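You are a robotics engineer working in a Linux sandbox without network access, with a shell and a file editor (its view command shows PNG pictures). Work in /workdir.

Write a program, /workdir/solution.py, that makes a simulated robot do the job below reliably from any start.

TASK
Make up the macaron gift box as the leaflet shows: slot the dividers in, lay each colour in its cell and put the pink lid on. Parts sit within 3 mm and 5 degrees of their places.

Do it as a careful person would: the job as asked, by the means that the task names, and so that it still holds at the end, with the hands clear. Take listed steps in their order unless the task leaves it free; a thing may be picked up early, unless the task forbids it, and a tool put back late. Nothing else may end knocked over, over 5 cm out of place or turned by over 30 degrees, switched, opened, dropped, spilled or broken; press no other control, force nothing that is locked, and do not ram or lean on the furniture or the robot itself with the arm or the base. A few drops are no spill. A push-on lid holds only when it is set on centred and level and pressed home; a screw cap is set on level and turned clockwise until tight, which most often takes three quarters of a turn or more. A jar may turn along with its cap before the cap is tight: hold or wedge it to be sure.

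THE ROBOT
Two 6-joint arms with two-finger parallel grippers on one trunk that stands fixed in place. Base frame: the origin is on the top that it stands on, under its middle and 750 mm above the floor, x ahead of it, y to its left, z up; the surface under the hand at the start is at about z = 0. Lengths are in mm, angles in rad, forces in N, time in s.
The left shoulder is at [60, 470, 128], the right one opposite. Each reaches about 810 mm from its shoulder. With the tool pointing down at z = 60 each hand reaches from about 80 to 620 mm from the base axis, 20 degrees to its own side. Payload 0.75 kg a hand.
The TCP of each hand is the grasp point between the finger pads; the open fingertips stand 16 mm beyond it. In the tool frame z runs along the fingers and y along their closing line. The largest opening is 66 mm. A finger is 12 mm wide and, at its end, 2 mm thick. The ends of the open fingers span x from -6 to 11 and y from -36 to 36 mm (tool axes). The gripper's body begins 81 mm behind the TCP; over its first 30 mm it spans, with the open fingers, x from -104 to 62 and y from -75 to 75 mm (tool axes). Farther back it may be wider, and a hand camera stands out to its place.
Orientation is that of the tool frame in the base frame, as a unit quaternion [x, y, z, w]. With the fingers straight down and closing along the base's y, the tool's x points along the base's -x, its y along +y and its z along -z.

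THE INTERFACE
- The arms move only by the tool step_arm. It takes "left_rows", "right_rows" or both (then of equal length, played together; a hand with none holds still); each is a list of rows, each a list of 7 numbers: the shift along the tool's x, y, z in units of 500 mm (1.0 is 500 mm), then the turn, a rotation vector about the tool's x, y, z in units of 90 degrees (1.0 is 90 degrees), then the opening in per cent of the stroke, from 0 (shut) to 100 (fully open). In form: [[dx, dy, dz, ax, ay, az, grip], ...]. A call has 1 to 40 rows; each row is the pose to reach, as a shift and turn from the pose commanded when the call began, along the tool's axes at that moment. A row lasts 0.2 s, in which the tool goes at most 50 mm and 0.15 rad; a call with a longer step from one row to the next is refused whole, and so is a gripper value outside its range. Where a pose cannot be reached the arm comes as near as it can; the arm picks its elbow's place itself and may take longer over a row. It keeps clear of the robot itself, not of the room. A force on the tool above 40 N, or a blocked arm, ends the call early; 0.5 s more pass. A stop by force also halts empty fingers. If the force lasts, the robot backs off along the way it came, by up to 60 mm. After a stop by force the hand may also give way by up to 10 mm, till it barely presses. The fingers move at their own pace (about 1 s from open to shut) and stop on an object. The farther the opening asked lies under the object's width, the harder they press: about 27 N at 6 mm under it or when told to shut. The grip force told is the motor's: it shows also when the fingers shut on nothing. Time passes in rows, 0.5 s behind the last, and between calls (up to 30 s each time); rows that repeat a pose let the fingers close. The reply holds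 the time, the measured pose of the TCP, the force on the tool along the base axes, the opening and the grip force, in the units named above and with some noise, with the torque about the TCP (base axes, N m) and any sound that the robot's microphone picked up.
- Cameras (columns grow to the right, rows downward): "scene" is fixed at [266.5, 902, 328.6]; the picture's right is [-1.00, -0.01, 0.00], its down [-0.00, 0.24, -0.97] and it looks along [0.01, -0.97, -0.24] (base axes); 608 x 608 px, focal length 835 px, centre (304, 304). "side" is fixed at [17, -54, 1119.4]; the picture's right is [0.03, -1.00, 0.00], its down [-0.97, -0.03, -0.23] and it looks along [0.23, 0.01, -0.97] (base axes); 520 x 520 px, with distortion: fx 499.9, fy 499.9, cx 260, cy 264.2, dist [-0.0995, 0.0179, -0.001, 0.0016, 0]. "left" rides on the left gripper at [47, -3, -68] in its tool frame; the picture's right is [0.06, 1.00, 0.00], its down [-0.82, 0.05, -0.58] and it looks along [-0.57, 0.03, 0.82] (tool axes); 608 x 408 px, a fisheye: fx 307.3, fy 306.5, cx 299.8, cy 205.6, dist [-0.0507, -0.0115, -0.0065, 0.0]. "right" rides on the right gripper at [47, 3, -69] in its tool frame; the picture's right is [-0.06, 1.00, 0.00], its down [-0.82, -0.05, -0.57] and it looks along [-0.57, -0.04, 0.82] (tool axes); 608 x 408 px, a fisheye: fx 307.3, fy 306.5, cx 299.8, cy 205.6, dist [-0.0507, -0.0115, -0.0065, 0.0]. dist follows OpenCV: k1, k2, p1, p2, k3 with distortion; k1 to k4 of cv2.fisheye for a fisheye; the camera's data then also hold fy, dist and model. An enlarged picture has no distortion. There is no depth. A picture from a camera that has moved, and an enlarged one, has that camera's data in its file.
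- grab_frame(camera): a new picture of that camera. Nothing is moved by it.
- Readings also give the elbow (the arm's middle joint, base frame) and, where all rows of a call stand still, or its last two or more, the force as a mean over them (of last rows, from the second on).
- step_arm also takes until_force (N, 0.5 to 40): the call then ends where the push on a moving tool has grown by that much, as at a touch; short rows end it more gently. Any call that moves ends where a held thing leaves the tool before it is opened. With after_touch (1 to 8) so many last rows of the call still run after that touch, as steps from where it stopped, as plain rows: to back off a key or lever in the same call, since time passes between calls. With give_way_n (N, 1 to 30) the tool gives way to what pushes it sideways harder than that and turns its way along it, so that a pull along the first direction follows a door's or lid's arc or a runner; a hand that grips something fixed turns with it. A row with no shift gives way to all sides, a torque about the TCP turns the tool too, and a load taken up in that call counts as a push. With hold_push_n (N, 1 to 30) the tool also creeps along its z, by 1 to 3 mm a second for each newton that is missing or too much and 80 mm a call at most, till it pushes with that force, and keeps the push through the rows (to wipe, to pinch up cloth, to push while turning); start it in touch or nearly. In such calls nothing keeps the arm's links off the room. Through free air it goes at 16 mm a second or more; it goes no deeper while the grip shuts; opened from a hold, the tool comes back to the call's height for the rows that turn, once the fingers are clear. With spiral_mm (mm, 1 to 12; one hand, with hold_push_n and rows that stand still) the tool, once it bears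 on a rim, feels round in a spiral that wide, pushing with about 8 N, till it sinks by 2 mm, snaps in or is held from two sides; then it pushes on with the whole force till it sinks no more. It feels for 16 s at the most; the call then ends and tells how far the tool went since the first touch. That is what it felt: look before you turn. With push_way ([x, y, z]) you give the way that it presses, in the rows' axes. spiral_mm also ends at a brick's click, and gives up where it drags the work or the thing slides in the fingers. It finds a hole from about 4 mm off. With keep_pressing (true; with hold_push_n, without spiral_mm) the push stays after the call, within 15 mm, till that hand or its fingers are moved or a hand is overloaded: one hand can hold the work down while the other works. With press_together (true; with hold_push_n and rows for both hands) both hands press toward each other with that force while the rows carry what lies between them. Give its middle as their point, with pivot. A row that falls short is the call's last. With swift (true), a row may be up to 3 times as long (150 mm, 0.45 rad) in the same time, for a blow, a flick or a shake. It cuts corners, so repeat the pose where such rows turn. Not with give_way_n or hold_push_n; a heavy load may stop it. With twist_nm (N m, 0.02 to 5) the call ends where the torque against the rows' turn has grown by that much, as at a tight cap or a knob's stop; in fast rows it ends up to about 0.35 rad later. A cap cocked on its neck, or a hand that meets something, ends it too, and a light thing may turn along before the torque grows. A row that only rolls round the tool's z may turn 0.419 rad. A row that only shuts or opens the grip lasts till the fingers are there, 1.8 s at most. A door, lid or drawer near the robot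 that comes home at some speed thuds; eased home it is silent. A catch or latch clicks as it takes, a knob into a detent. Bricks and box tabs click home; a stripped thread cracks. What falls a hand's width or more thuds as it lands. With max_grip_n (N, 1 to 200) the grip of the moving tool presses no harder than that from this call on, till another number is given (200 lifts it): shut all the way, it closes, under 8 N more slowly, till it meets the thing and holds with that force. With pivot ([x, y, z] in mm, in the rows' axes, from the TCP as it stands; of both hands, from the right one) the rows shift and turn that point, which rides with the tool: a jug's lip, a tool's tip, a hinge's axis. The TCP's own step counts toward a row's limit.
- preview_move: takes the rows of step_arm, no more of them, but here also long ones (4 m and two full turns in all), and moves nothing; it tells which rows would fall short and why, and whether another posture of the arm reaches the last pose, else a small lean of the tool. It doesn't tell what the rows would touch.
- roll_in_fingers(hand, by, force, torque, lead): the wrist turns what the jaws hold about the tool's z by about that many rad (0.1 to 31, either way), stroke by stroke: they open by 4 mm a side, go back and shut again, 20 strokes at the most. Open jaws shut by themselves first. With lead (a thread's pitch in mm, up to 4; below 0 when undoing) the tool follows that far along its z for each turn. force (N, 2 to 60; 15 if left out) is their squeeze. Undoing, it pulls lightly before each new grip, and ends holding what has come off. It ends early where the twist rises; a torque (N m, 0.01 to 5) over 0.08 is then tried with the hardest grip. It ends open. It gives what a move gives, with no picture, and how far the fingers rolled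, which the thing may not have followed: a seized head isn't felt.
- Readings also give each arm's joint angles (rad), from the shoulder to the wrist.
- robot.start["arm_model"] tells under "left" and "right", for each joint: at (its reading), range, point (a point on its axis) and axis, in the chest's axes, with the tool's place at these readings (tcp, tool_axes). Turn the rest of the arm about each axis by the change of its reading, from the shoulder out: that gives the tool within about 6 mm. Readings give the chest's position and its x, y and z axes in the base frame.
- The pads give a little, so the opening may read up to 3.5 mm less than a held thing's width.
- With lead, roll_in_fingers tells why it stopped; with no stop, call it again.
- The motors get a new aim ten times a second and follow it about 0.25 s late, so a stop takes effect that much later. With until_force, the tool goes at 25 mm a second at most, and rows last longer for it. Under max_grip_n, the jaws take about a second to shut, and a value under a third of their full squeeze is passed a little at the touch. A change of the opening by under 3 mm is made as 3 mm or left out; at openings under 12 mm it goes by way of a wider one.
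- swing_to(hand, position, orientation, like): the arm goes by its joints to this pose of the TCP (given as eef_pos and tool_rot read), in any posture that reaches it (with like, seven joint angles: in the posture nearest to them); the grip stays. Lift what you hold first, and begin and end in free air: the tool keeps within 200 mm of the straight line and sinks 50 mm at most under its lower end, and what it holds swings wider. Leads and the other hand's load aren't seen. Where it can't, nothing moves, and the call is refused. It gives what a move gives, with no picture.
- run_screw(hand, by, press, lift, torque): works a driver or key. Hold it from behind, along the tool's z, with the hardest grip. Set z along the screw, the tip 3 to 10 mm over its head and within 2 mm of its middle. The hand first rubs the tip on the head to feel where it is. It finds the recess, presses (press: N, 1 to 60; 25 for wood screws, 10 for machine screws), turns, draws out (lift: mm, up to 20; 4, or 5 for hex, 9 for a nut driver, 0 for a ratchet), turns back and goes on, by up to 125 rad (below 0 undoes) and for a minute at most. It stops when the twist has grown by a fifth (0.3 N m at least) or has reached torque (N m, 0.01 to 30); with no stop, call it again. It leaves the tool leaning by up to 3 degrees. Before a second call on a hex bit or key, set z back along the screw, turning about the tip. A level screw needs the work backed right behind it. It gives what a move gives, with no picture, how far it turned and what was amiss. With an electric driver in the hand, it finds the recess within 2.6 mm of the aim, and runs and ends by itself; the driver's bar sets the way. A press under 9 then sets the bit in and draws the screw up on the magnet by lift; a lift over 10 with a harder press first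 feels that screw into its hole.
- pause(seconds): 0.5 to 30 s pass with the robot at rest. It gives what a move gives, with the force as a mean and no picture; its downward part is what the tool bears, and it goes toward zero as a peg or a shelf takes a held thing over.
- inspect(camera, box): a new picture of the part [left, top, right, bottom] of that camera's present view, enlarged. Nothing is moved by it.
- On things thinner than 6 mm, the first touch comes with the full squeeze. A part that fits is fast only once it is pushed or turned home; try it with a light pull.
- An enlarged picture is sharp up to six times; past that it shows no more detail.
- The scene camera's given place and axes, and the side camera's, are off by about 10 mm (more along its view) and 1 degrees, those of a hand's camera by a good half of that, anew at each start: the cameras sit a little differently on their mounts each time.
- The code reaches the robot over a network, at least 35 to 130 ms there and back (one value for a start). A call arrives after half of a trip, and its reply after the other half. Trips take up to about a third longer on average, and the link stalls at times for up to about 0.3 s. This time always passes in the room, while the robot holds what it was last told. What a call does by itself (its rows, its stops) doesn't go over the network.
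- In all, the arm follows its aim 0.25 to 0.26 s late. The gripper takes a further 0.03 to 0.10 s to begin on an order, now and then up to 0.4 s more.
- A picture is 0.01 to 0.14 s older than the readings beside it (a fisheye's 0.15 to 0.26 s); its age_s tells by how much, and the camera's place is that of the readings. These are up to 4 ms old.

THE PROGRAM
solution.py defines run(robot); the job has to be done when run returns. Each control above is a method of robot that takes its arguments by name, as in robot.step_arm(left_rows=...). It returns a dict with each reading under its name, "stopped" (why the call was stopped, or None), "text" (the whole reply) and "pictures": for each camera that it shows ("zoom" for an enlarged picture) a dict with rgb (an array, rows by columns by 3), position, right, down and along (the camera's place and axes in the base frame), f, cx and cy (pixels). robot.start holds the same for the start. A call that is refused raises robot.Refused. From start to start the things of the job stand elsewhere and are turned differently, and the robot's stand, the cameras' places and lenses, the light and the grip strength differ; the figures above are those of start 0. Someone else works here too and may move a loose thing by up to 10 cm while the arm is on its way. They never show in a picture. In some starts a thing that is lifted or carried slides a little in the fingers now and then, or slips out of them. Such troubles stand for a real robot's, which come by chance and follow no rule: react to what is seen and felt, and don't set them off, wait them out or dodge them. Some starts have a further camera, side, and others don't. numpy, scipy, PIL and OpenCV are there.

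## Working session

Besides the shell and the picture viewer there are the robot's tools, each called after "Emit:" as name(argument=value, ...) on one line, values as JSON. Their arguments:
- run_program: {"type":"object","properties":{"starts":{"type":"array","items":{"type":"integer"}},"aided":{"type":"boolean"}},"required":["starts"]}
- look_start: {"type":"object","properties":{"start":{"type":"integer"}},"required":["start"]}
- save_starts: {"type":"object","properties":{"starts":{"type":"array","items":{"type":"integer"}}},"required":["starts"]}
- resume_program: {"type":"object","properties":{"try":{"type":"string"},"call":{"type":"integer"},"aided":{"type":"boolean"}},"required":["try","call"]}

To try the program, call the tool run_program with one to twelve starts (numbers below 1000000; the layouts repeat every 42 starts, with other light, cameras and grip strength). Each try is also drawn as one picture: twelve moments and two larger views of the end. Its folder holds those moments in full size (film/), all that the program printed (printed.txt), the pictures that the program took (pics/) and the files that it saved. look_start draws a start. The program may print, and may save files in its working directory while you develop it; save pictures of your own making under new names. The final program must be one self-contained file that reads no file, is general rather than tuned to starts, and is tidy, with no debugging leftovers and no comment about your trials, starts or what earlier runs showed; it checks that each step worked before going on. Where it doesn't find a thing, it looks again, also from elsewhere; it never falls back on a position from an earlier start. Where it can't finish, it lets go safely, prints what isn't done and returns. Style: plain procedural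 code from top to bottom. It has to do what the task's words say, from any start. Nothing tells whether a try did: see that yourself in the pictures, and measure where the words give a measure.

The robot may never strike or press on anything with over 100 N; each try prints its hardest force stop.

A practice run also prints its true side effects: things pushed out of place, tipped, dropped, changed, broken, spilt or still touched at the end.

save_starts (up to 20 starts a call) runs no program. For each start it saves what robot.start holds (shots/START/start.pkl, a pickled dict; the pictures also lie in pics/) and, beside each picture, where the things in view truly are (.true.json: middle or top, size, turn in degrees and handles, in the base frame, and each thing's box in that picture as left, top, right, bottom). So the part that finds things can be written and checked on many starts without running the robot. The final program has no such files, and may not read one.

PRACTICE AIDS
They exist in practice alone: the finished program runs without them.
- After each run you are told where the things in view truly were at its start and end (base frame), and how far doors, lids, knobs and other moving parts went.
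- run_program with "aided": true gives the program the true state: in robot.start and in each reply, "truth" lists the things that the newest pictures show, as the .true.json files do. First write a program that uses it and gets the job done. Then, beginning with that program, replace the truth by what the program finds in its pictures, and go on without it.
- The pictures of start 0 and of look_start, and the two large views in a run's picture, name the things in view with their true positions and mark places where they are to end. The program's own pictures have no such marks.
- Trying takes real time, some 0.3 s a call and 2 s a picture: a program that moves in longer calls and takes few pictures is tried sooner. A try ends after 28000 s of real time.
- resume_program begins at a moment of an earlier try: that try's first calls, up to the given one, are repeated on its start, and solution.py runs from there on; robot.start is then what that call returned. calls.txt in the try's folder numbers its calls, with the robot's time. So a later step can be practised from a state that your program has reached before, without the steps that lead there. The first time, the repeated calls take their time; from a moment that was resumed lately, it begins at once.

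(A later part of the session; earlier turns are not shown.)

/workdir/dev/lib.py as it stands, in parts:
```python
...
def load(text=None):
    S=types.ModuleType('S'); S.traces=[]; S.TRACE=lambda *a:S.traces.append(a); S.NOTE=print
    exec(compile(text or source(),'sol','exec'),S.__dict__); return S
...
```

```bash
cd /workdir && cat src/c_vision.py dev/hook.py dev/build.sh; cat tmp/ed.py; cat dev/show.py; ls runs | tail -20
```

```text
# ---------------------------------------------------------------- cameras and colours

def camera_pose(picture):
    axes = np.transpose([picture['right'], picture['down'], picture['along']])
    return frame(picture['position'], Rotation.from_matrix(axes).as_rotvec())


def fisheye_radius(view, angle):
    return angle * np.polyval(list(view['dist'][::-1]) + [1], angle * angle)


def project(view, points):
    """The pixels of points that are given in the camera's axes."""
    x, y, z = np.atleast_2d(points).T
    if view.get('model') == 'fisheye':
        radius = np.hypot(x, y) + 1e-9
        scale = fisheye_radius(view, np.minimum(np.arctan2(radius, z), 1.45)) / radius
    else:
        scale = 1 / np.maximum(z, 1e-3)
    return np.c_[view['f'] * x * scale + view['cx'], view.get('fy', view['f']) * y * scale + view['cy']]


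def rays(view, pixels):
    x, y = ((pixels - (view['cx'], view['cy'])) / (view['f'], view.get('fy', view['f']))).T
    radius = np.hypot(x, y) + 1e-9
    if view.get('model') == 'fisheye':
        angles = np.linspace(0, 1.45, 600)
        angle = np.interp(radius, fisheye_radius(view, angles), angles)
    else:
        angle = np.arctan(radius)
    return np.c_[np.sin(angle) * x / radius, np.sin(angle) * y / radius, np.cos(angle)]


def in_picture(view, pixels):
    height, width = view['rgb'].shape[:2]
    inside = np.all((pixels > 4) & (pixels < (width - 5, height - 5)), 1)
    if view.get('model') == 'fisheye':
        inside &= np.linalg.norm(pixels - (width / 2, height / 2), axis=1) < width / 2 - 8
    return inside


def chroma(colours):
    logs = np.log(np.maximum(colours, 0) + 0.02)
    return np.stack([logs[..., 0] - logs[..., 1], logs[..., 2] - logs[..., 1]], -1)


def table_colour(pictures):
    """The table's colour in a camera: the greenest of the colours that fill much of its pictures."""
    colours = np.concatenate([cv2.GaussianBlur(picture['rgb'].astype(np.float32), (0, 0), 1)[::2, ::2].reshape(-1, 3)
                              for picture in pictures])
    colours = colours[(colours[:, 1] > 60) & (colours.max(1) < 250)]
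    tints = chroma(colours)
    counts, reds, blues = np.histogram2d(*tints.T, bins=80, range=[(-0.8, 0.8)] * 2)
    counts = cv2.GaussianBlur(counts, (0, 0), 1)
    peaks = np.argwhere((counts >= cv2.dilate(counts, np.ones((5, 5)))) & (counts > 0.2 * counts.max()))
    row, column = min(peaks, key=lambda peak: 2 * peak[0] + peak[1])
    centre = np.array([reds[row], blues[column]]) + 0.01
    for _ in range(3):
        near = np.linalg.norm(tints - centre, axis=1) < 0.05
        centre = tints[near].mean(0)
    return (np.exp([centre[0], 0, centre[1]]) * np.median(colours[near, 1])).astype(np.float32)


def likeness(colours, material):
    """How well colours, given as shares of the table's colour, suit a material: from 0 to 1."""
    light = colours[..., 1] + 0.3 * colours[..., 0]
    if material == FINGER:
        return np.clip((0.65 - light) / 0.2, 0, 1)
    if material == OTHER:
        return np.zeros(light.shape)
    start, end, tolerance = (np.array(part) for part in TINTS[material])
    tints = chroma(colours) - start
    share = np.clip(tints @ (end - start) / np.sum((end - start) ** 2), 0, 1)
    miss = np.sum((tints - share[..., None] * (end - start)) ** 2, -1) / tolerance ** 2
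    darkest = 0.25 if material in (TABLE, CARD) else 0.1
    return np.exp(-0.5 * miss) * np.clip((light - darkest) / 0.12, 0, 1)


# ---------------------------------------------------------------- fitting models to pictures

def cast(scene, directions):
    """What rays from the camera meet: its distance, material, index in the scene, and whether it faces up."""
    count = len(directions)
    depth, material = np.full(count, np.inf), np.full(count, TABLE)
    owner, lit = np.full(count, -1), np.ones(count, bool)
    for index, (shape, pose) in enumerate(scene):
        centre = apply(pose, shape['centre'])
        outside = centre @ centre - shape['radius'] ** 2
        near = np.flatnonzero(directions @ centre > (np.sqrt(outside) if outside > 0 else -np.inf))
        if not len(near):
            continue
        back, planes = inverse(pose).astype(np.float32), shape['planes']
        slope = planes[..., :3] @ (back[:3, :3] @ directions[near].T.astype(np.float32))
        slope[np.abs(slope) < 1e-7] = 1e-7
        crossing = -(planes[..., :3] @ back[:3, 3] + planes[..., 3])[..., None] / slope
        entries = np.where(slope < 0, crossing, -np.inf)
        enter = entries.max(1)
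        enter[(enter > np.where(slope > 0, crossing, np.inf).min(1)) | (enter < 0)] = np.inf
        hit = np.flatnonzero(enter.min(0) < depth[near])
        first, ray = enter[:, hit].argmin(0), near[hit]
        depth[ray], material[ray], owner[ray] = enter[first, hit], shape['materials'][first], index
        lit[ray] = planes[first, entries[first, :, hit].argmax(1), 2] > 0.9
    return depth, material, owner, lit


def pick(samples, chosen):
    return {key: values[chosen] for key, values in samples.items()}


def expected_edges(view, scene, members, edges, pose):
    """Points along the edges where the picture should change from one material to another.

    The edges belong to the first so many members of the scene and are given in the frame pose.
    """
    ways = edges[:, 1] - edges[:, 0]
    probes = edges[:, :1] + ways[:, None] * np.linspace(0, 1, 5)[:, None]
    paths = project(view, apply(pose, probes.reshape(-1, 3))).reshape(len(edges), -1, 2)
    lengths = np.minimum(np.linalg.norm(np.diff(paths, axis=1), axis=2).sum(1), 1500) + 1e-6
    marks = np.arange(2, lengths.sum(), 4.0)
    which = np.searchsorted(np.cumsum(lengths), marks)
    points = edges[which, 1] - ways[which] * ((np.cumsum(lengths)[which] - marks) / lengths[which])[:, None]
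    seen = apply(pose, points)
    pixels = project(view, seen)
    tangents = project(view, apply(pose, points + 1e-3 * ways[which])) - pixels
    normals = tangents[:, ::-1] * (-1, 1) / (np.linalg.norm(tangents, axis=1, keepdims=True) + 1e-12)
    samples = pick(dict(points=points, seen=seen, pixels=pixels, normals=normals),
                   (seen[:, 2] > 5) & in_picture(view, pixels))
    distances = np.linalg.norm(samples['seen'], axis=1)
    samples = pick(samples, cast(scene, samples['seen'] / distances[:, None])[0] > distances - 0.3)
    across = samples['pixels'][:, None] + np.array([[-2], [-0.15], [0.15], [2]]) * samples['normals'][:, None]
    _, sides, owner, lit = (part.reshape(-1, 4) for part in cast(scene, rays(view, across.reshape(-1, 2))))
    own = (owner >= 0) & (owner < members)
    plain = (sides[:, 0] == sides[:, 1]) & (sides[:, 2] == sides[:, 3])
    crease = (sides == PINK).all(1) & (lit[:, 0] == lit[:, 1]) & (lit[:, 1] != lit[:, 2]) & (lit[:, 2] == lit[:, 3])
    samples.update(sides=sides[:, 1:3], own=own[:, 1:3] & (sides[:, 1:3] != OTHER), lit=lit[:, 2])
    return pick(samples, plain & ((sides[:, 1] != sides[:, 2]) | crease) & samples['own'].any(1))


def find_edges(view, samples, reach):
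    """How far along its normal each expected edge lies in the picture, and how clear it is there."""
    steps = np.arange(-2 * reach - 9, 2 * reach + 10) / 2
    middle = np.arange(9, len(steps) - 9)
    offsets, scores = np.zeros((2, len(samples['pixels'])))
    for pair in np.unique(samples['sides'], axis=0):
        chosen = np.all(samples['sides'] == pair, 1)
        group, rows = pick(samples, chosen), np.arange(chosen.sum())
        spots = group['pixels'][:, None] + steps[:, None] * group['normals'][:, None]
        aside = group['normals'][:, None, ::-1] * (1.5, -1.5)
        colours = np.maximum(sum(cv2.remap(view['image'], (spots + way * aside).astype(np.float32), None,
                                           cv2.INTER_CUBIC) for way in (-1, 0, 1)) / 3, 0)
        flanks = [sum(colours[:, middle + way * step] for step in (3, 4, 5)) / 3 for way in (-1, 1)]
        by_light = pair[0] == pair[1] or FINGER in pair or set(pair) == {TABLE, SLATE}
        if by_light:
            rising = np.where(group['lit'] if pair[0] == pair[1] else np.full(len(rows), pair[0] > pair[1]), 1, -1)
            contrast = rising[:, None] * np.log((flanks[1].sum(2) + 0.1) / (flanks[0].sum(2) + 0.1)) / 0.4
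        else:
            contrast = np.linalg.norm(chroma(flanks[1]) - chroma(flanks[0]), axis=2)
            contrast /= 0.15 if pair.max() in (SLATE, CARD, BEIGE) else 0.3
        suit = np.tanh(np.maximum(contrast, 0))
        for side in (0, 1):
            unlike = np.where(group['own'][:, side, None], 0, 0.6 * (1 - likeness(flanks[side], pair[1 - side])))
            suit = suit * np.sqrt(np.maximum(likeness(flanks[side], pair[side]), unlike))
        best = np.argmax(suit * (1 - 0.3 * (steps[middle] / (reach + 1)) ** 2), 1)
        if by_light:
            weights = np.outer(rising, (1, 1, 1))
        else:
            dull, vivid = (flanks[side][rows, best] for side in np.argsort(pair))
            weights = vivid - dull * (np.sum(dull * vivid, 1) / (np.sum(dull * dull, 1) + 1e-6))[:, None]
            weights *= np.sign(pair[1] - pair[0])
        signal = np.einsum('nsc,nc->ns', colours, weights)
        slope = np.zeros_like(signal)
        slope[:, 2:-2] = signal[:, 3:-1] + signal[:, 4:] - signal[:, 1:-3] - signal[:, :-4]
        window = middle[best][:, None] + np.arange(-5, 6)
        peak = window[rows, slope[rows[:, None], window].argmax(1)]
        before, top, after = (slope[rows, peak + way] for way in (-1, 0, 1))
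        between = (after - before) / np.maximum(2 * (2 * top - before - after), 1e-9)
        offsets[chosen], scores[chosen] = steps[peak] + 0.5 * np.clip(between, -1, 1), suit[rows, best]
    return offsets, scores


def fit(view, name, slack, start=None):
    """Moves a thing's model until its edges lie on those in the picture.

    The slack tells how far its pose may be off, along and about its own axes. Returns the pose and
    the share of the expected edges that were found there.
    """
    to_camera, back = inverse(view['pose']), inverse(things[name]['pose'])
    members = {other: back @ things[other]['pose'] for other in family(name)}
    edges = np.concatenate([apply(within, things[other]['shape']['edges']) for other, within in members.items()
                            if other == name or name != 'box'])
    around = [(thing['shape'], to_camera @ thing['pose']) for other, thing in things.items() if other not in members]
    start = to_camera @ (things[name]['pose'] if start is None else start)
    slack, change = np.array(slack, float), np.zeros(6)
    reach = int(np.clip(1.5 * slack[:3].max() * view['f'] / np.linalg.norm(start[:3, 3]), 6, 28))
    nudges = np.diag([0.01] * 3 + [1e-4] * 3)

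    def along_normals(change):
        seen = apply(start @ frame(change[:3], change[3:]), found['points'])
        return np.sum(project(view, seen) * found['normals'], 1)

    for sweep in range(14):
        pose = start @ frame(change[:3], change[3:])
        scene = [(things[other]['shape'], pose @ within) for other, within in members.items()] + around
        samples = expected_edges(view, scene, len(members), edges, pose)
        offsets, scores = find_edges(view, samples, reach)
        found = pick(samples, scores > 0.4)
        if len(found['points']) < 10:
            return view['pose'] @ start, 0
        before = along_normals(change)
        goal = before + offsets[scores > 0.4]
        rough = np.maximum(1, 0.5 * view['f'] / np.linalg.norm(found['seen'], axis=1))
        for step in range(6):
            now = along_normals(change)
            slopes = np.transpose([(along_normals(change + nudge) - now) / nudge.sum() for nudge in nudges])
            weighted = slopes.T / (np.maximum(0.25 * rough, reach / 2 * 0.7 ** step) ** 2 + (now - goal) ** 2) / 4
            change = change - np.linalg.solve(weighted @ slopes + np.diag(slack ** -2),
                                              weighted @ (now - goal) + change / slack ** 2)
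        now = along_normals(change)
        moved = np.abs(now - before).max()
        if moved < 0.4 and reach == 2:
            break
        if moved < reach / 3 or sweep > 7:
            reach = max(2, reach // 2)
    share = np.sum(np.abs(now - goal) < 1.2 * rough) / max(len(scores), 25)
    TRACE(view, name, samples, scores, now - goal, share, change)  #dev
    return view['pose'] @ start @ frame(change[:3], change[3:]), share



# ---- development harness
import pickle as _pk, time as _time, copy as _copy, traceback as _tb
np.set_printoptions(precision=2, suppress=True, linewidth=200)
_LOG = dict(calls=[], notes=[], fits=[], errs=[], keep={})
def NOTE(*a):
    s = '[%d] ' % len(_LOG['calls']) + ' '.join(str(x) for x in a); _LOG['notes'].append(s)
def KEEP(**k): pass
def ERR(hand, goal, touching, distance):
    a = arms[hand]; _LOG['errs'].append((len(_LOG['calls']), hand, distance, difference(things[hand]['pose'], true_tool(hand, goal)[0]), goal - a['angles'], touching))
def TRACE(view, name, samples, scores, r, share, change):
    _LOG['fits'].append((len(_LOG['calls']), name, dict(pixels=samples['pixels'].astype(np.float32), normals=samples['normals'].astype(np.float32)), scores.astype(np.float16), r.astype(np.float16), share, change))
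class _Proxy:
    def __init__(s, robot): s._r = robot; s.start = robot.start; s.Refused = robot.Refused; _LOG['start'] = robot.start
    def __getattr__(s, n):
        def call(**k):
            try: r = getattr(s._r, n)(**k)
            except Exception as e:
                _LOG['calls'].append((n, k, {'refused': str(e)}, {})); raise
            _LOG['calls'].append((n, k, r, {a: (t['pose'].copy(), t['on']) for a, t in things.items()})); return r
        return call
_run = run
def run(robot):
    t0 = _time.process_time()
    try: _run(_Proxy(robot))
    except Exception: NOTE(_tb.format_exc()); print('CRASH', _tb.format_exc()[-600:])
    NOTE('cpu', round(_time.process_time() - t0)); _LOG['arms'] = arms; _LOG['sightings'] = sightings
    _LOG['things'] = {a: (t['pose'].copy(), t['on']) for a, t in things.items()}
    _pk.dump(_LOG, open('log.pkl', 'wb'))
    open('notes.txt', 'w').write('\n'.join(_LOG['notes']) + '\n')
def DEV_LOOK(robot):
    for c in ('right', 'scene'): robot.grab_frame(camera=c)
    return False
#!/bin/bash
cd /workdir
if [ "$1" = final ]; then cat src/*.py | grep -v '#dev$' > solution.py; else cat src/*.py dev/hook.py > solution.py; fi
python3 -m py_compile solution.py && wc -l solution.py
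def sub(f,a,b):
    f='/workdir/src/'+f; s=open(f).read(); assert s.count(a)==1,(f,a[:60],s.count(a)); open(f,'w').write(s.replace(a,b))
def between(f,a,b,new):
    f='/workdir/src/'+f; s=open(f).read(); i=s.index(a); j=s.index(b,i) if b else len(s); open(f,'w').write(s[:i]+new+s[j:])
#!/usr/bin/env python3
# show.py run [from to] [cols size]: contact sheet of the fits of a run
import sys; sys.path.insert(0,'/workdir/dev'); from lib import *
def log(run): return pickle.load(open(sorted(glob.glob(f'/workdir/runs/*{run}/log.pkl'))[-1],'rb'))
def pic(L,i):
    for j in range(i,0,-1):
        r=L['calls'][j-1][2]
        if r.get('pictures'): return list(r['pictures'].values())[0]
def sheet_fits(L,a,b,cols=4,size=480,only=None):
    ims=[]; F={}
    for f in L['fits']:
        if a<=f[0]<=b and (not only or only in f[1]): F[(f[0],f[1],len(F))]=f
    done={k[0] for k in F}
    for i in range(max(a,1),min(b,len(L['calls']))+1):
        r=L['calls'][i-1][2]
        if r.get('pictures') and i not in done and not only: F[(i,'',0)]=None
    for k in sorted(F,key=lambda k:(k[0],k[2])):
        f=F[k]; p=pic(L,k[0])
        im=draw(p,*f[1:]) if f else p['rgb'][...,::-1].copy(); cv2.putText(im,str(k[0]),(4,36),0,.6,(0,255,255),2); ims.append(im)
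    print(len(ims),'panels'); sheet(ims[:cols*6],cols,size=size)
if __name__=='__main__':
    A=sys.argv; sheet_fits(log(A[1]),int(A[2]),int(A[3]),*(int(v) for v in A[4:6]),*A[6:7])
010_start2
011_start0
011_start1
011_start5
011_start7
012_start0
012_start1
013_start0
013_start1
014_start0
014_start1
015_start0
016_start0
016_start1
017_start2
017_start3
017_start4
017_start5
017_start6
017_start7
```

Emit:
run_program(starts=[4,5,7,15,25,27])

```text
start 4: the program ran to its end; ended at 691 s after 421 calls; force stops 0; side effects: none; picture: runs/018_start4/film.png
truly, at the start (base frame, mm): gift box middle [266.0, -76.0, 13.0], turned 4.0 degrees; long divider middle [195.0, -304.0, 20.0], turned -123.0 degrees; short divider middle [114.0, -252.0, 20.0], turned -123.0 degrees; short divider middle [141.0, -269.0, 20.0], turned -123.0 degrees; short divider middle [168.0, -287.0, 20.0], turned -123.0 degrees; red macaron middle [188.0, 229.0, 17.0], turned -95.0 degrees; orange macaron middle [254.0, 150.0, 17.0], turned -58.0 degrees; blue macaron middle [122.0, 309.0, 17.0], turned -21.0 degrees; beige macaron middle [109.0, 163.0, 17.0], turned 16.0 degrees; blue macaron middle [181.0, 157.0, 17.0], turned -84.0 degrees; beige macaron middle [195.0, 302.0, 17.0], turned -47.0 degrees; red macaron middle [261.0, 222.0, 17.0], turned -10.0 degrees; orange macaron middle [116.0, 236.0, 17.0], turned 27.0 degrees; gift box lid middle [433.0, -368.0, 26.0], turned -108.0 degrees; black macaron middle [268.0, 295.0, 17.0], turned -95.0 degrees; square tray middle [188.0, 229.0, 6.0], turned -95.0 degrees
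truly, at the end (base frame, mm): gift box middle [202.0, -3.0, 13.0], turned 1.0 degrees; long divider middle [202.0, -3.0, 16.0], turned -179.0 degrees; short divider middle [153.0, -3.0, 16.0], turned -90.0 degrees; short divider middle [253.0, -2.0, 16.0], turned -89.0 degrees; short divider middle [202.0, -3.0, 16.0], turned -89.0 degrees; red macaron middle [228.0, 23.0, 17.0], turned -110.0 degrees; orange macaron middle [278.0, 23.0, 17.0], turned -72.0 degrees; blue macaron middle [126.0, 21.0, 17.0], turned 10.0 degrees; beige macaron middle [176.0, 22.0, 17.0], turned 17.0 degrees; blue macaron middle [229.0, -28.0, 17.0], turned -84.0 degrees; beige macaron middle [277.0, -27.0, 17.0], turned -62.0 degrees; red macaron middle [128.0, -29.0, 17.0], turned -54.0 degrees; orange macaron middle [178.0, -28.0, 17.0], turned 27.0 degrees; gift box lid middle [203.0, -3.0, 32.0], turned 1.0 degrees; black macaron middle [268.0, 295.0, 17.0], turned -95.0 degrees; divider rack middle [155.0, -278.0, 8.0], turned -123.0 degrees
The gift box is made up.

start 5: the program ran to its end; ended at 1018 s after 580 calls; force stops 0; side effects: none; picture: runs/018_start5/film.png
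truly, at the start (base frame, mm): gift box middle [303.0, -23.0, 13.0], turned 87.0 degrees; long divider middle [230.0, -272.0, 20.0], turned -110.0 degrees; short divider middle [139.0, -240.0, 20.0], turned -110.0 degrees; short divider middle [169.0, -251.0, 20.0], turned -110.0 degrees; short divider middle [199.0, -261.0, 20.0], turned -110.0 degrees; red macaron middle [336.0, 300.0, 17.0], turned -64.0 degrees; orange macaron middle [433.0, 267.0, 17.0], turned -27.0 degrees; blue macaron middle [238.0, 333.0, 17.0], turned 10.0 degrees; beige macaron middle [302.0, 202.0, 17.0], turned 47.0 degrees; blue macaron middle [368.0, 234.0, 17.0], turned -53.0 degrees; beige macaron middle [304.0, 365.0, 17.0], turned -16.0 degrees; red macaron middle [401.0, 332.0, 17.0], turned 21.0 degrees; orange macaron middle [270.0, 268.0, 17.0], turned 58.0 degrees; gift box lid middle [396.0, -314.0, 26.0], turned 101.0 degrees; divider rack middle [184.0, -256.0, 8.0], turned -110.0 degrees; square tray middle [336.0, 300.0, 6.0], turned -64.0 degrees
truly, at the end (base frame, mm): gift box middle [197.0, -2.0, 13.0], turned -1.0 degrees; long divider middle [197.0, -1.0, 16.0], turned 179.0 degrees; short divider middle [247.0, -3.0, 16.0], turned -91.0 degrees; short divider middle [147.0, -1.0, 16.0], turned -91.0 degrees; short divider middle [197.0, -2.0, 16.0], turned -91.0 degrees; red macaron middle [171.0, -26.0, 17.0], turned -24.0 degrees; orange macaron middle [121.0, -25.0, 17.0], turned -58.0 degrees; blue macaron middle [172.0, 24.0, 17.0], turned 22.0 degrees; beige macaron middle [121.0, 25.0, 17.0], turned 17.0 degrees; blue macaron middle [271.0, -28.0, 17.0], turned -49.0 degrees; beige macaron middle [221.0, -28.0, 17.0], turned -62.0 degrees; red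 macaron middle [272.0, 22.0, 17.0], turned -24.0 degrees; orange macaron middle [222.0, 23.0, 17.0], turned 44.0 degrees; gift box lid middle [197.0, -2.0, 32.0], turned 179.0 degrees; black macaron middle [369.0, 398.0, 17.0], turned -64.0 degrees; square tray middle [336.0, 300.0, 6.0], turned -64.0 degrees
Trouble: the box does not stay in its place.
Trouble: the red macaron 1 is not where it should be.
Trouble: the red macaron 1 is not where it should be.
Trouble: the red macaron 1 slipped out of the fingers.
Trouble: the red macaron 1 is not where it should be.
Trouble: the orange macaron 2 is not where it should be.
Trouble: the blue macaron 2 is not to be seen.
Trouble: the blue macaron 2 is not to be seen.
Trouble: the lid is not to be seen on the box.
The gift box is made up.

start 7: the program ran to its end; ended at 755 s after 428 calls; force stops 0; side effects: none; picture: runs/018_start7/film.png
truly, at the start (base frame, mm): gift box middle [208.0, -128.0, 13.0], turned -16.0 degrees; long divider middle [322.0, -335.0, 20.0], turned -70.0 degrees; short divider middle [232.0, -369.0, 20.0], turned -70.0 degrees; short divider middle [262.0, -358.0, 20.0], turned -70.0 degrees; short divider middle [292.0, -347.0, 20.0], turned -70.0 degrees; red macaron middle [396.0, 158.0, 17.0], turned -81.0 degrees; orange macaron middle [479.0, 97.0, 17.0], turned -44.0 degrees; blue macaron middle [313.0, 220.0, 17.0], turned -7.0 degrees; beige macaron middle [335.0, 75.0, 17.0], turned 30.0 degrees; blue macaron middle [407.0, 86.0, 17.0], turned -70.0 degrees; beige macaron middle [385.0, 230.0, 17.0], turned -33.0 degrees; red macaron middle [468.0, 169.0, 17.0], turned 4.0 degrees; orange macaron middle [324.0, 147.0, 17.0], turned 41.0 degrees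; gift box lid middle [537.0, -359.0, 26.0], turned 142.0 degrees; square tray middle [396.0, 158.0, 6.0], turned -81.0 degrees; divider rack middle [277.0, -352.0, 8.0], turned -70.0 degrees
truly, at the end (base frame, mm): gift box middle [182.0, 17.0, 13.0], turned -47.0 degrees; long divider middle [182.0, 17.0, 16.0], turned -47.0 degrees; short divider middle [149.0, 53.0, 16.0], turned -137.0 degrees; short divider middle [217.0, -20.0, 16.0], turned 43.0 degrees; short divider middle [183.0, 17.0, 16.0], turned 43.0 degrees; red macaron middle [113.0, 55.0, 17.0], turned -114.0 degrees; orange macaron middle [252.0, -22.0, 17.0], turned 14.0 degrees; blue macaron middle [181.0, -19.0, 17.0], turned -44.0 degrees; beige macaron middle [216.0, -55.0, 17.0], turned 13.0 degrees; blue macaron middle [149.0, 89.0, 17.0], turned -42.0 degrees; beige macaron middle [184.0, 51.0, 17.0], turned -65.0 degrees; red macaron middle [218.0, 16.0, 17.0], turned 62.0 degrees; orange macaron middle [147.0, 18.0, 17.0], turned 14.0 degrees; gift box lid middle [183.0, 17.0, 32.0], turned -47.0 degrees; divider rack middle [278.0, -352.0, 8.0], turned -70.0 degrees; black macaron middle [457.0, 241.0, 17.0], turned -81.0 degrees
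Trouble: the box is out of reach.
The gift box is made up.

start 15: the program ran to its end; ended at 551 s after 248 calls; force stops 0; side effects: none; picture: runs/018_start15/film.png
truly, at the start (base frame, mm): gift box middle [283.0, -2.0, 13.0], turned -70.0 degrees; long divider middle [266.0, -369.0, 20.0], turned -102.0 degrees; short divider middle [173.0, -349.0, 20.0], turned -102.0 degrees; short divider middle [204.0, -355.0, 20.0], turned -102.0 degrees; short divider middle [235.0, -362.0, 20.0], turned -102.0 degrees; red macaron middle [367.0, 262.0, 17.0], turned -95.0 degrees; orange macaron middle [433.0, 183.0, 17.0], turned -58.0 degrees; blue macaron middle [301.0, 342.0, 17.0], turned -21.0 degrees; beige macaron middle [288.0, 196.0, 17.0], turned 16.0 degrees; blue macaron middle [360.0, 189.0, 17.0], turned -84.0 degrees; beige macaron middle [374.0, 335.0, 17.0], turned -47.0 degrees; red macaron middle [440.0, 255.0, 17.0], turned -10.0 degrees; orange macaron middle [295.0, 269.0, 17.0], turned 27.0 degrees; gift box lid middle [485.0, -420.0, 26.0], turned -75.0 degrees; square tray middle [367.0, 262.0, 6.0], turned -95.0 degrees; black macaron middle [447.0, 328.0, 17.0], turned -95.0 degrees
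truly, at the end (base frame, mm): gift box middle [212.0, -1.0, 13.0], turned -1.0 degrees; long divider middle [212.0, -1.0, 16.0], turned -1.0 degrees; short divider middle [172.0, -349.0, 20.0], turned -102.0 degrees; short divider middle [262.0, -2.0, 16.0], turned -91.0 degrees; short divider middle [212.0, -1.0, 16.0], turned -91.0 degrees; red macaron middle [367.0, 262.0, 17.0], turned -95.0 degrees; orange macaron middle [433.0, 183.0, 17.0], turned -58.0 degrees; blue macaron middle [301.0, 342.0, 17.0], turned -21.0 degrees; beige macaron middle [288.0, 196.0, 17.0], turned 16.0 degrees; blue macaron middle [360.0, 189.0, 17.0], turned -84.0 degrees; beige macaron middle [374.0, 335.0, 17.0], turned -47.0 degrees; red macaron middle [440.0, 255.0, 17.0], turned -10.0 degrees; orange macaron middle [295.0, 269.0, 17.0], turned 27.0 degrees; gift box lid middle [485.0, -420.0, 26.0], turned -75.0 degrees; divider rack middle [219.0, -359.0, 8.0], turned -102.0 degrees; black macaron middle [447.0, 328.0, 17.0], turned -95.0 degrees
Trouble: the fingers did not get down to the short divider 3.
Trouble: the fingers did not get down to the short divider 3.
Trouble: the fingers did not get down to the short divider 3.
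Trouble: the fingers did not get down to the short divider 3.
Trouble: the fingers did not get down to the short divider 3.
Trouble: the fingers did not get down to the short divider 3.
Not done: the short divider 3, the blue macaron 1, the beige macaron 1, the red macaron 1, the orange macaron 1, the red macaron 2, the orange macaron 2, the blue macaron 2, the beige macaron 2, the lid.

start 25: the program ran to its end; ended at 760 s after 435 calls; force stops 0; side effects: none; picture: runs/018_start25/film.png
truly, at the start (base frame, mm): gift box middle [345.0, -72.0, 13.0], turned 87.0 degrees; long divider middle [217.0, -284.0, 20.0], turned -70.0 degrees; short divider middle [126.0, -317.0, 20.0], turned -70.0 degrees; short divider middle [156.0, -306.0, 20.0], turned -70.0 degrees; short divider middle [186.0, -295.0, 20.0], turned -70.0 degrees; red macaron middle [322.0, 251.0, 17.0], turned -110.0 degrees; orange macaron middle [366.0, 157.0, 17.0], turned -73.0 degrees; blue macaron middle [278.0, 344.0, 17.0], turned -36.0 degrees; beige macaron middle [229.0, 206.0, 17.0], turned 1.0 degrees; blue macaron middle [297.0, 182.0, 17.0], turned -99.0 degrees; beige macaron middle [346.0, 319.0, 17.0], turned -62.0 degrees; red macaron middle [391.0, 226.0, 17.0], turned -25.0 degrees; orange macaron middle [253.0, 275.0, 17.0], turned 12.0 degrees; gift box lid middle [400.0, -446.0, 26.0], turned -155.0 degrees; square tray middle [322.0, 251.0, 6.0], turned -110.0 degrees; black macaron middle [415.0, 295.0, 17.0], turned -110.0 degrees
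truly, at the end (base frame, mm): gift box middle [206.0, 6.0, 13.0], turned 179.0 degrees; long divider middle [206.0, 7.0, 16.0], turned -1.0 degrees; short divider middle [256.0, 6.0, 16.0], turned 89.0 degrees; short divider middle [156.0, 7.0, 16.0], turned -91.0 degrees; short divider middle [206.0, 6.0, 16.0], turned -91.0 degrees; red macaron middle [181.0, -19.0, 17.0], turned -50.0 degrees; orange macaron middle [131.0, -17.0, 17.0], turned -103.0 degrees; blue macaron middle [182.0, 32.0, 17.0], turned 9.0 degrees; beige macaron middle [131.0, 32.0, 17.0], turned 134.0 degrees; blue macaron middle [281.0, -20.0, 17.0], turned -85.0 degrees; beige macaron middle [231.0, -19.0, 17.0], turned -109.0 degrees; red macaron middle [282.0, 30.0, 17.0], turned -55.0 degrees; orange macaron middle [231.0, 31.0, 17.0], turned -3.0 degrees; gift box lid middle [206.0, 6.0, 32.0], turned -1.0 degrees; black macaron middle [415.0, 295.0, 17.0], turned -110.0 degrees; square tray middle [322.0, 251.0, 6.0], turned -110.0 degrees
Trouble: the beige macaron 2 is no longer where it was.
The gift box is made up.

start 27: the program ran to its end; ended at 897 s after 509 calls; force stops 0; side effects: none; picture: runs/018_start27/film.png
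truly, at the start (base frame, mm): gift box middle [265.0, -41.0, 13.0], turned 136.0 degrees; long divider middle [211.0, -276.0, 20.0], turned -56.0 degrees; short divider middle [131.0, -330.0, 20.0], turned -56.0 degrees; short divider middle [157.0, -312.0, 20.0], turned -56.0 degrees; short divider middle [184.0, -294.0, 20.0], turned -56.0 degrees; red macaron middle [147.0, 235.0, 17.0], turned -95.0 degrees; orange macaron middle [213.0, 155.0, 17.0], turned -58.0 degrees; blue macaron middle [82.0, 314.0, 17.0], turned -21.0 degrees; beige macaron middle [68.0, 169.0, 17.0], turned 16.0 degrees; blue macaron middle [140.0, 162.0, 17.0], turned -84.0 degrees; beige macaron middle [154.0, 307.0, 17.0], turned -47.0 degrees; red macaron middle [220.0, 228.0, 17.0], turned -10.0 degrees; orange macaron middle [75.0, 242.0, 17.0], turned 27.0 degrees; gift box lid middle [476.0, -399.0, 26.0], turned 138.0 degrees; leaflet middle [556.0, 13.0, 133.0], turned -88.0 degrees; black macaron middle [227.0, 301.0, 17.0], turned -95.0 degrees
truly, at the end (base frame, mm): gift box middle [198.0, 2.0, 13.0], turned -180.0 degrees; long divider middle [199.0, 2.0, 16.0], turned 0.0 degrees; short divider middle [149.0, 2.0, 16.0], turned 91.0 degrees; short divider middle [248.0, 3.0, 16.0], turned -90.0 degrees; short divider middle [198.0, 2.0, 16.0], turned -90.0 degrees; red macaron middle [123.0, -23.0, 17.0], turned -66.0 degrees; orange macaron middle [274.0, 27.0, 17.0], turned -59.0 degrees; blue macaron middle [223.0, -23.0, 17.0], turned -53.0 degrees; beige macaron middle [273.0, -22.0, 17.0], turned 60.0 degrees; blue macaron middle [123.0, 26.0, 17.0], turned -52.0 degrees; beige macaron middle [174.0, 27.0, 17.0], turned -64.0 degrees; red macaron middle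 [224.0, 28.0, 17.0], turned -54.0 degrees; orange macaron middle [174.0, -23.0, 17.0], turned -153.0 degrees; gift box lid middle [198.0, 2.0, 32.0], turned -180.0 degrees; black macaron middle [227.0, 301.0, 17.0], turned -95.0 degrees; divider rack middle [171.0, -303.0, 8.0], turned -57.0 degrees
Trouble: the red macaron 1 slipped out of the fingers.
Trouble: the orange macaron 1 is not where it should be.
Trouble: the orange macaron 2 slipped out of the fingers.
Trouble: the blue macaron 2 slipped out of the fingers.
The gift box is made up.
```

```bash
cd /workdir && for s in 15; do echo == $s; grep -E 'again|left at|TROUB|MOVED|cut|no post|box move|wall|take' runs/018_start$s/notes.txt | cut -c1-220; done; for s in 7 25; do echo == $s; grep -E 'again|TROUB|MOVED|cut|no post|box move|wall' runs/018_start$s/notes.txt | cut -c1-220; done
```

```text
== 15
[25] wall -644
[49] box move right [282.34  -1.7   -0.09] [210.  10.   0.] 0.0 534.5587058499749
[59] take box 2.1 [-0.15 -0.15  1.62]
[80] take long divider 1.2 [ 0.27  0.58 -1.32]
[98] left at True [ 0.15 -0.48]
[113] take short divider 1 1.2 [-0.31  0.15 -1.01]
[131] left at True [-0.34  0.02]
[148] take short divider 2 1.2 [-0.81 -0.08 -1.02]
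[166] left at True [-0.17  0.35]
[177] cut short right None sp_force: 0.0
[177] TROUBLE the fingers did not get down to the short divider 3
[190] cut short right None sp_force: 0.0
[190] TROUBLE the fingers did not get down to the short divider 3
[203] cut short right None sp_force: 0.1
[203] TROUBLE the fingers did not get down to the short divider 3
[216] cut short right None sp_force: 0.1
[216] TROUBLE the fingers did not get down to the short divider 3
[229] cut short right None sp_force: 0.0
[229] TROUBLE the fingers did not get down to the short divider 3
[242] cut short right None sp_force: 0.2
[242] TROUBLE the fingers did not get down to the short divider 3
== 7
[27] wall -636
[51] box move right [ 214.94 -126.81   -0.52] [180.  20.   0.] -45.0 543.3348779025732
[176] no posture right [178.58  70.17  98.61] 0.7613357468561253
[176] TROUBLE the box is out of reach
== 25
[26] wall -644
[50] box move right [343.06 -67.66  -0.57] [210.  10.   0.] 180.0 534.5587058499749
[362] TROUBLE the beige macaron 2 is no longer where it was
```

```bash
cd /workdir && for s in 5 27; do echo == $s; grep -E 'again|TROUB|MOVED|cut|no post|box move|wall|lies|\] lid ' runs/018_start$s/notes.txt | cut -c1-200; done
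```

```text
== 5
[26] wall -596
[50] box move right [313.16 -23.4   -0.43] [210.  10.   0.] 180.0 534.8308517653035
[52] MOVED box [-25.73 -11.1   -0.32]
[54] MOVED box [-103.74  -25.08   -1.81]
[58] MOVED box [51.65  0.16  0.8 ]
[58] TROUBLE the box does not stay in its place
[67] box move right [235.34 -59.42   0.8 ] [210.  10.   0.] -180.0 534.8308517653035
[237] lies (-75, 25) [-0.5  -2.53  0.16]
[252] lies (-75, 25) [-0.09 -0.44  0.24]
[273] lies (-25, 25) [-0.2   0.66  0.09]
[289] TROUBLE the red macaron 1 is not where it should be
[298] TROUBLE the red macaron 1 is not where it should be
[300] cut short left stopped in row 14 (left hand): the held thing left the tool; the commanded pose is now the measured one 
[300] TROUBLE the red macaron 1 slipped out of the fingers
[332] TROUBLE the red macaron 1 is not where it should be
[353] lies (25, 25) [-0.05  0.22  0.26]
[377] lies (75, 25) [-0.57 -0.12  0.24]
[400] lies (-75, -25) [0.42 0.28 0.09]
[422] TROUBLE the orange macaron 2 is not where it should be
[428] lies (-25, -25) [0.18 0.03 0.03]
[440] TROUBLE the blue macaron 2 is not to be seen
[453] TROUBLE the blue macaron 2 is not to be seen
[491] lies (25, -25) [-0.22 -0.26  0.05]
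[512] lies (75, -25) [ 0.04 -0.78 -0.03]
[527] lid [ 3.35 42.01]
[529] lid [ 1.47 31.13]
[531] lid [ 0.86 12.55]
[533] lid [1.15 1.29]
[535] lid [1.12 1.64]
[537] lid [0.75 1.92]
[542] TROUBLE the lid is not to be seen on the box
[560] lid [ 2.93 42.77]
[563] lid [ 1.08 29.81]
[565] lid [ 0.54 12.43]
[567] lid [0.8  0.58]
[569] lid [0.87 0.78]
[571] lid [0.81 0.84]
[576] lid [0.67 0.48]
== 27
[25] wall -644
[49] box move right [269.95 -43.94  -0.01] [210.  10.   0.] 0.0 534.5232361647153
[219] lies (-75, 25) [-0.05 -0.39  0.23]
[246] lies (-25, 25) [0.52 0.52 0.13]
[254] cut short left stopped in row 7 (left hand): the held thing left the tool; the commanded pose is now the measured one 
[254] TROUBLE the red macaron 1 slipped out of the fingers
[295] lies (25, 25) [0.84 0.47 0.22]
[316] TROUBLE the orange macaron 1 is not where it should be
[321] lies (75, 25) [-0.05 -0.68  0.03]
[342] lies (-75, -25) [ 0.11 -0.12  0.27]
[350] cut short left stopped in row 7 (left hand): the held thing left the tool; the commanded pose is now the measured one 
[350] TROUBLE the orange macaron 2 slipped out of the fingers
[386] lies (-25, -25) [ 0.72 -0.49  0.17]
[396] cut short left stopped in row 7 (left hand): the held thing left the tool; the commanded pose is now the measured one 
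[396] TROUBLE the blue macaron 2 slipped out of the fingers
[433] lies (25, -25) [-1.81  0.95  0.09]
[448] lies (25, -25) [-0.77 -0.6   0.25]
[473] lies (75, -25) [-1.24 -0.3   0.21]
[488] lid [ 1.34 38.36]
[491] lid [ 0.45 30.53]
[493] lid [ 0.53 13.61]
[495] lid [0.68 0.79]
[497] lid [0.5  0.59]
[499] lid [0.47 0.94]
[504] lid [0.25 0.61]
```

```bash
cd /workdir && cat tmp/r3.py; cat > tmp/q1.py <<'E'
import sys; sys.path.insert(0,'/workdir/dev'); from lib import *
L=pickle.load(open('/workdir/runs/018_start15/log.pkl','rb'))
for i in range(170,180):
    n,k,r,st=L['calls'][i-1]
    print(i,n,len(k.get('right_rows',[])),r['right_eef_pos'],r['right_joint angles'],r['right_elbow'], r['right_force'])
print(L['calls'][176][2]['text'])
print(L['start']['arm_model']['right'])
E
python3 tmp/q1.py
```

```text
import sys; sys.path.insert(0,'/workdir/tmp'); from r2 import *
def state(S,L,k):
    for n,(p,on) in L['calls'][k-1][3].items():
        if n not in S.things: S.add_thing(n,S.macaron_shape(S.PLAN[eval(n[8:])]),p)
        S.things[n].update(pose=p,on=on)
    return view_at(S,L,k)
if __name__=='__main__':
  for run,ks in (('013_start1',(121,177,196,237,241)),('013_start0',(114,133))):
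    L=log(run); S=restore(load(),L)
    for k in ks:
        v=state(S,L,k)
        kids=[n for n in S.things if 'divider' in n and S.things[n]['on'] in('box',None)]
        for n in kids:
            w=S.inverse(S.things['box']['pose'])@S.things[n]['pose']; S.things[n].update(on='box',pose=S.things['box']['pose']@S.nearest_turn(S.SEATS[n],w,2))
        p,s=S.fit(v,'box',(12,12,12,.03,.03,.04)); S.place('box',p); print(run,k,'box',round(s,2))
        for n in kids:
            q,s=S.fit(v,n,(1,.05,2,.001,.02,.0005)); print('    ',n,round(s,2),S.twist(S.inverse(S.things[n]['pose'])@q)*(1,1,1,57,57,57))
  sheet([draw(*t,scale=2)[250:900,100:1150] for t in S.traces[-2:]],2)
170 step_arm 0 [296.7, -429.9, 208.0] [0.229, -0.394, 0.0, 2.033, -0.073, 1.499, 0.272] [0.9, -484.2, 427.8] [-0.3, 1.3, -1.9]
171 step_arm 0 [296.8, -429.9, 208.2] [0.229, -0.394, 0.0, 2.033, -0.073, 1.499, 0.272] [0.9, -484.2, 427.8] [0.5, 1.1, -1.9]
172 step_arm 0 [297.0, -430.0, 208.3] [0.229, -0.394, 0.0, 2.033, -0.073, 1.499, 0.272] [0.9, -484.2, 427.8] [1.2, 0.5, -2.3]
173 step_arm 19 [181.0, -362.8, 89.6] [0.799, -0.565, 0.0, 2.562, -0.066, 1.154, -0.501] [-17.0, -549.0, 412.9] [0.5, 0.1, 0.9]Traceback (most recent call last):
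  File "/workdir/tmp/q1.py", line 5, in <module>
    print(i,n,len(k.get('right_rows',[])),r['right_eef_pos'],r['right_joint angles'],r['right_elbow'], r['right_force'])
                                          ~^^^^^^^^^^^^^^^^^
KeyError: 'right_eef_pos'
```

View /workdir/runs/018_start5/film.png

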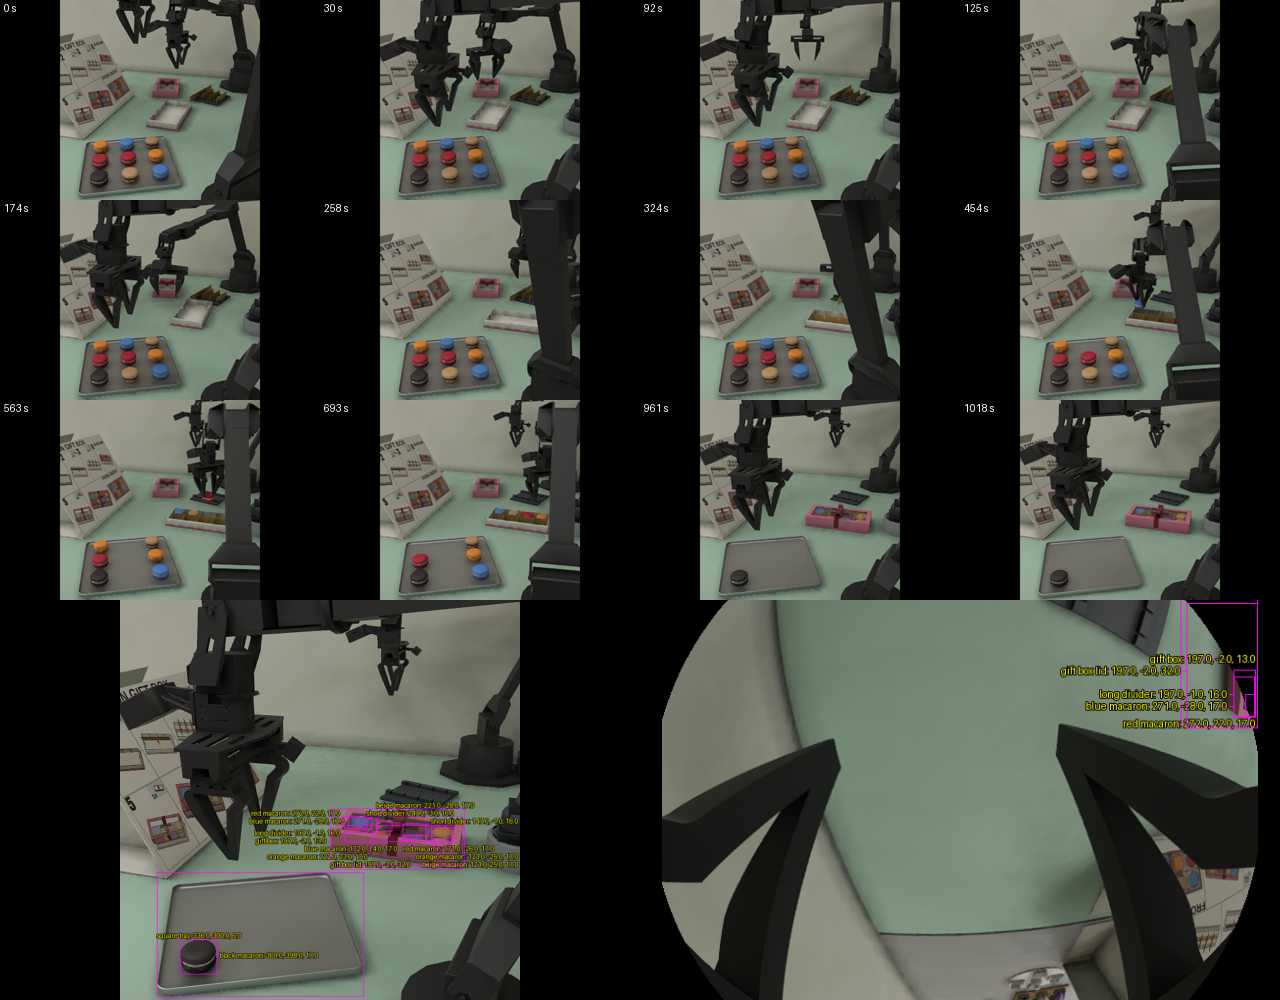

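```bash
cd /workdir && cat > tmp/q1.py <<'E'
import sys; sys.path.insert(0,'/workdir/dev'); from lib import *
L=pickle.load(open('/workdir/runs/018_start15/log.pkl','rb'))
for i in range(173,180):
    n,k,r,st=L['calls'][i-1]
    if n=='step_arm': print(i,n,len(k.get('right_rows',[])),r['right_eef_pos'],r['right_joint angles'],r['right_elbow'], r['right_force'])
print(L['calls'][176][2]['text'])
print(L['start']['arm_model']['right'])
print(np.array(L['calls'][176][1]['right_rows'])[:,:3]*500)
E
python3 tmp/q1.py; sed -n 1,40p tmp/r2.py; cat dev/lib.py
```

```text
173 step_arm 19 [181.0, -362.8, 89.6] [0.799, -0.565, 0.0, 2.562, -0.066, 1.154, -0.501] [-17.0, -549.0, 412.9] [0.5, 0.1, 0.9]
176 step_arm 4 [173.5, -369.7, 54.5] [0.784, -0.52, 0.0, 2.67, -0.054, 1.005, -0.532] [-9.1, -539.0, 418.1] [-0.5, 1.4, 1.2]
177 step_arm 5 [173.2, -369.3, 43.0] [0.785, -0.483, 0.0, 2.691, -0.054, 0.949, -0.525] [-1.1, -531.0, 420.8] [0.6, -0.4, 1.7]
178 step_arm 5 [172.9, -370.6, 68.6] [0.789, -0.559, 0.0, 2.637, -0.058, 1.079, -0.517] [-16.0, -546.9, 414.0] [0.7, -0.9, -1.7]
179 step_arm 4 [180.8, -362.6, 98.8] [0.794, -0.562, 0.0, 2.527, -0.059, 1.208, -0.511] [-16.8, -548.3, 413.9] [-0.6, -0.8, -1.5]
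clock: 362.4
left_eef_pos: [3.9, 243.0, 105.1]
left_tool_rot: [0.393, 0.906, -0.057, 0.147]
left_force: [-0.4, 0.3, 0.4]
left_ft_torque: [0.02, 0.0, 0.05]
left_finger_gap: 66.0
left_grasp_force: 0.0
left_joint angles: [2.072, -0.394, 0.0, 2.424, -0.351, 1.049, 1.419]
left_elbow: [88.9, 522.9, 427.9]
right_eef_pos: [173.2, -369.3, 43.0]
right_tool_rot: [-0.622, 0.783, -0.023, -0.005]
right_force: [0.6, -0.4, 1.7]
right_ft_torque: [-0.04, 0.06, -0.02]
right_finger_gap: 20.2
right_grasp_force: 0.0
right_joint angles: [0.785, -0.483, 0.0, 2.691, -0.054, 0.949, -0.525]
right_elbow: [-1.1, -531.0, 420.8]
right hand out of reach, approached as far as the arm can: row 3 (row 3: the arm would meet the robot's body; short by 5.0 mm and 0.0 rad)
right joints allow a turn about the tool's z of: [1.047, 0.0]
chest position: [-0.0, -0.1, 128.1]
chest axes: [[1.0, 0.0, 0.0], [0.0, 1.0, 0.0], [0.0, 0.0, 1.0]]
{'at': [0.92921, 0.39776, 0.0, 1.08437, -0.00122, 1.68232, 0.92328], 'range': [[-3.05433, 3.05433], [-1.81514, 1.22173], [0.0, 0.0], [0.03491, 3.10669], [-3.05433, 3.05433], [-1.8326, 2.19911], [-3.05433, 3.05433]], 'point': [[60.0, -470.0, -48.0], [60.0, -470.0, 0.0], [60.0, -470.0, 0.0], [162.4, -332.9, 253.5], [281.6, -173.3, 271.3], [341.3, -93.5, 280.1], [339.9, -95.5, 175.4]], 'axis': [[0.0, 0.0, 1.0], [-0.8011, 0.5985, 0.0], [0.0, 0.0, 0.0], [-0.8011, 0.5985, 0.0], [0.5961, 0.798, 0.0886], [-0.8011, 0.5986, -0.0012], [-0.0127, -0.019, -0.9997]], 'slides': [False, False, False, False, False, False, False], 'tcp': [338.8, -97.3, 80.4], 'tool_axes': [[-0.9999, -0.0048, 0.012], [-0.0051, 0.9998, -0.0189], [-0.0119, -0.019, -0.9998]]}
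[[-0.36  1.58  4.38]
 [-0.82  1.88 10.59]
 [-1.29  2.2  16.8 ]
 [-1.53  2.37 20.  ]
 [-1.53  2.37 20.  ]]
import sys; sys.path.insert(0,'/workdir/dev'); from show import *
def restore(S,L):
    class R: start=L['start']
    S.set_up(R); S.arms.update(L['arms']); return S
def view_at(S,L,k):
    n,a,r,th=L['calls'][k-1]; hand=a['camera']; p=list(r['pictures'].values())[0]
    for j in range(k,0,-1):
        if 'left_eef_pos' in L['calls'][j-1][2]: S.note_readings(L['calls'][j-1][2]); break
    return S.as_view(hand,p)
if __name__=='__main__':
  for run in ('011*0','011*1','011*5','011*7'):
    L=log(run); S=restore(load(),L)
    S.place('rack',L['things']['rack'][0])
    for k in sorted({f[0] for f in L['fits'] if f[1]=='rack' and f[5]>.4}):
        v=view_at(S,L,k); p,s=S.fit(v,'rack',S.UNSURE); S.place('rack',p); print(run,k,round(s,2),p[:3,3],np.degrees(S.twist(p)[3:]),end=' | ')
        print('flip %.2f'%S.fit(v,'rack',S.UNSURE,p@S.upright((0,0,0),np.pi))[1])
        for n in S.family('rack')[1:]:
            q,s=S.fit(v,n,(3,1.5,.5,.06,.005,.02)); t=S.twist(S.inverse(S.things[n]['pose'])@q); print('     ',n,round(s,2),t[:3],np.degrees(t[3:]))
import sys,glob,pickle,time,types
import numpy as np, cv2
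np.set_printoptions(precision=2,suppress=True,linewidth=200)
def source(): return ''.join(open(f).read() for f in sorted(glob.glob('/workdir/src/*.py')))
def draw(view,name,samples,scores,r,share,change,scale=1):
    im=cv2.resize(view['rgb'][...,::-1],None,fx=scale,fy=scale,interpolation=cv2.INTER_CUBIC).copy(); k=0
    for p,n,s in zip(samples['pixels'],samples['normals'],scores):
        q=(p+.5)*scale-.5
        if s>.4:
            e=r[k]; k+=1
            cv2.line(im,tuple((q*16).astype(int).tolist()),tuple(((q-n*e*scale*4)*16).astype(int).tolist()),(255,0,0) if abs(e)<1.2 else (0,0,255),1,cv2.LINE_AA,4)
        else: cv2.circle(im,tuple(q.round().astype(int).tolist()),1,(0,255,255),-1)
    cv2.putText(im,'%s %.2f n%d'%(name,share,len(scores)),(4,16),0,.55,(255,255,255),2)
    return im
def load(text=None):
    S=types.ModuleType('S'); S.traces=[]; S.TRACE=lambda *a:S.traces.append(a); S.NOTE=print
    exec(compile(text or source(),'sol','exec'),S.__dict__); return S
def sheet(ims,cols,out='/workdir/tmp/a.png',size=None):
    if size: ims=[cv2.resize(i,None,fx=size/i.shape[1],fy=size/i.shape[1],interpolation=cv2.INTER_AREA) for i in ims]
    rows=[]
    for a in range(0,len(ims),cols):
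        r=ims[a:a+cols]; h=max(i.shape[0] for i in r); rows.append(np.hstack([cv2.copyMakeBorder(i,0,h-i.shape[0],0,0,0) for i in r]))
    w=max(r.shape[1] for r in rows); cv2.imwrite(out,np.vstack([cv2.copyMakeBorder(r,0,0,0,w-r.shape[1],0) for r in rows]))
```

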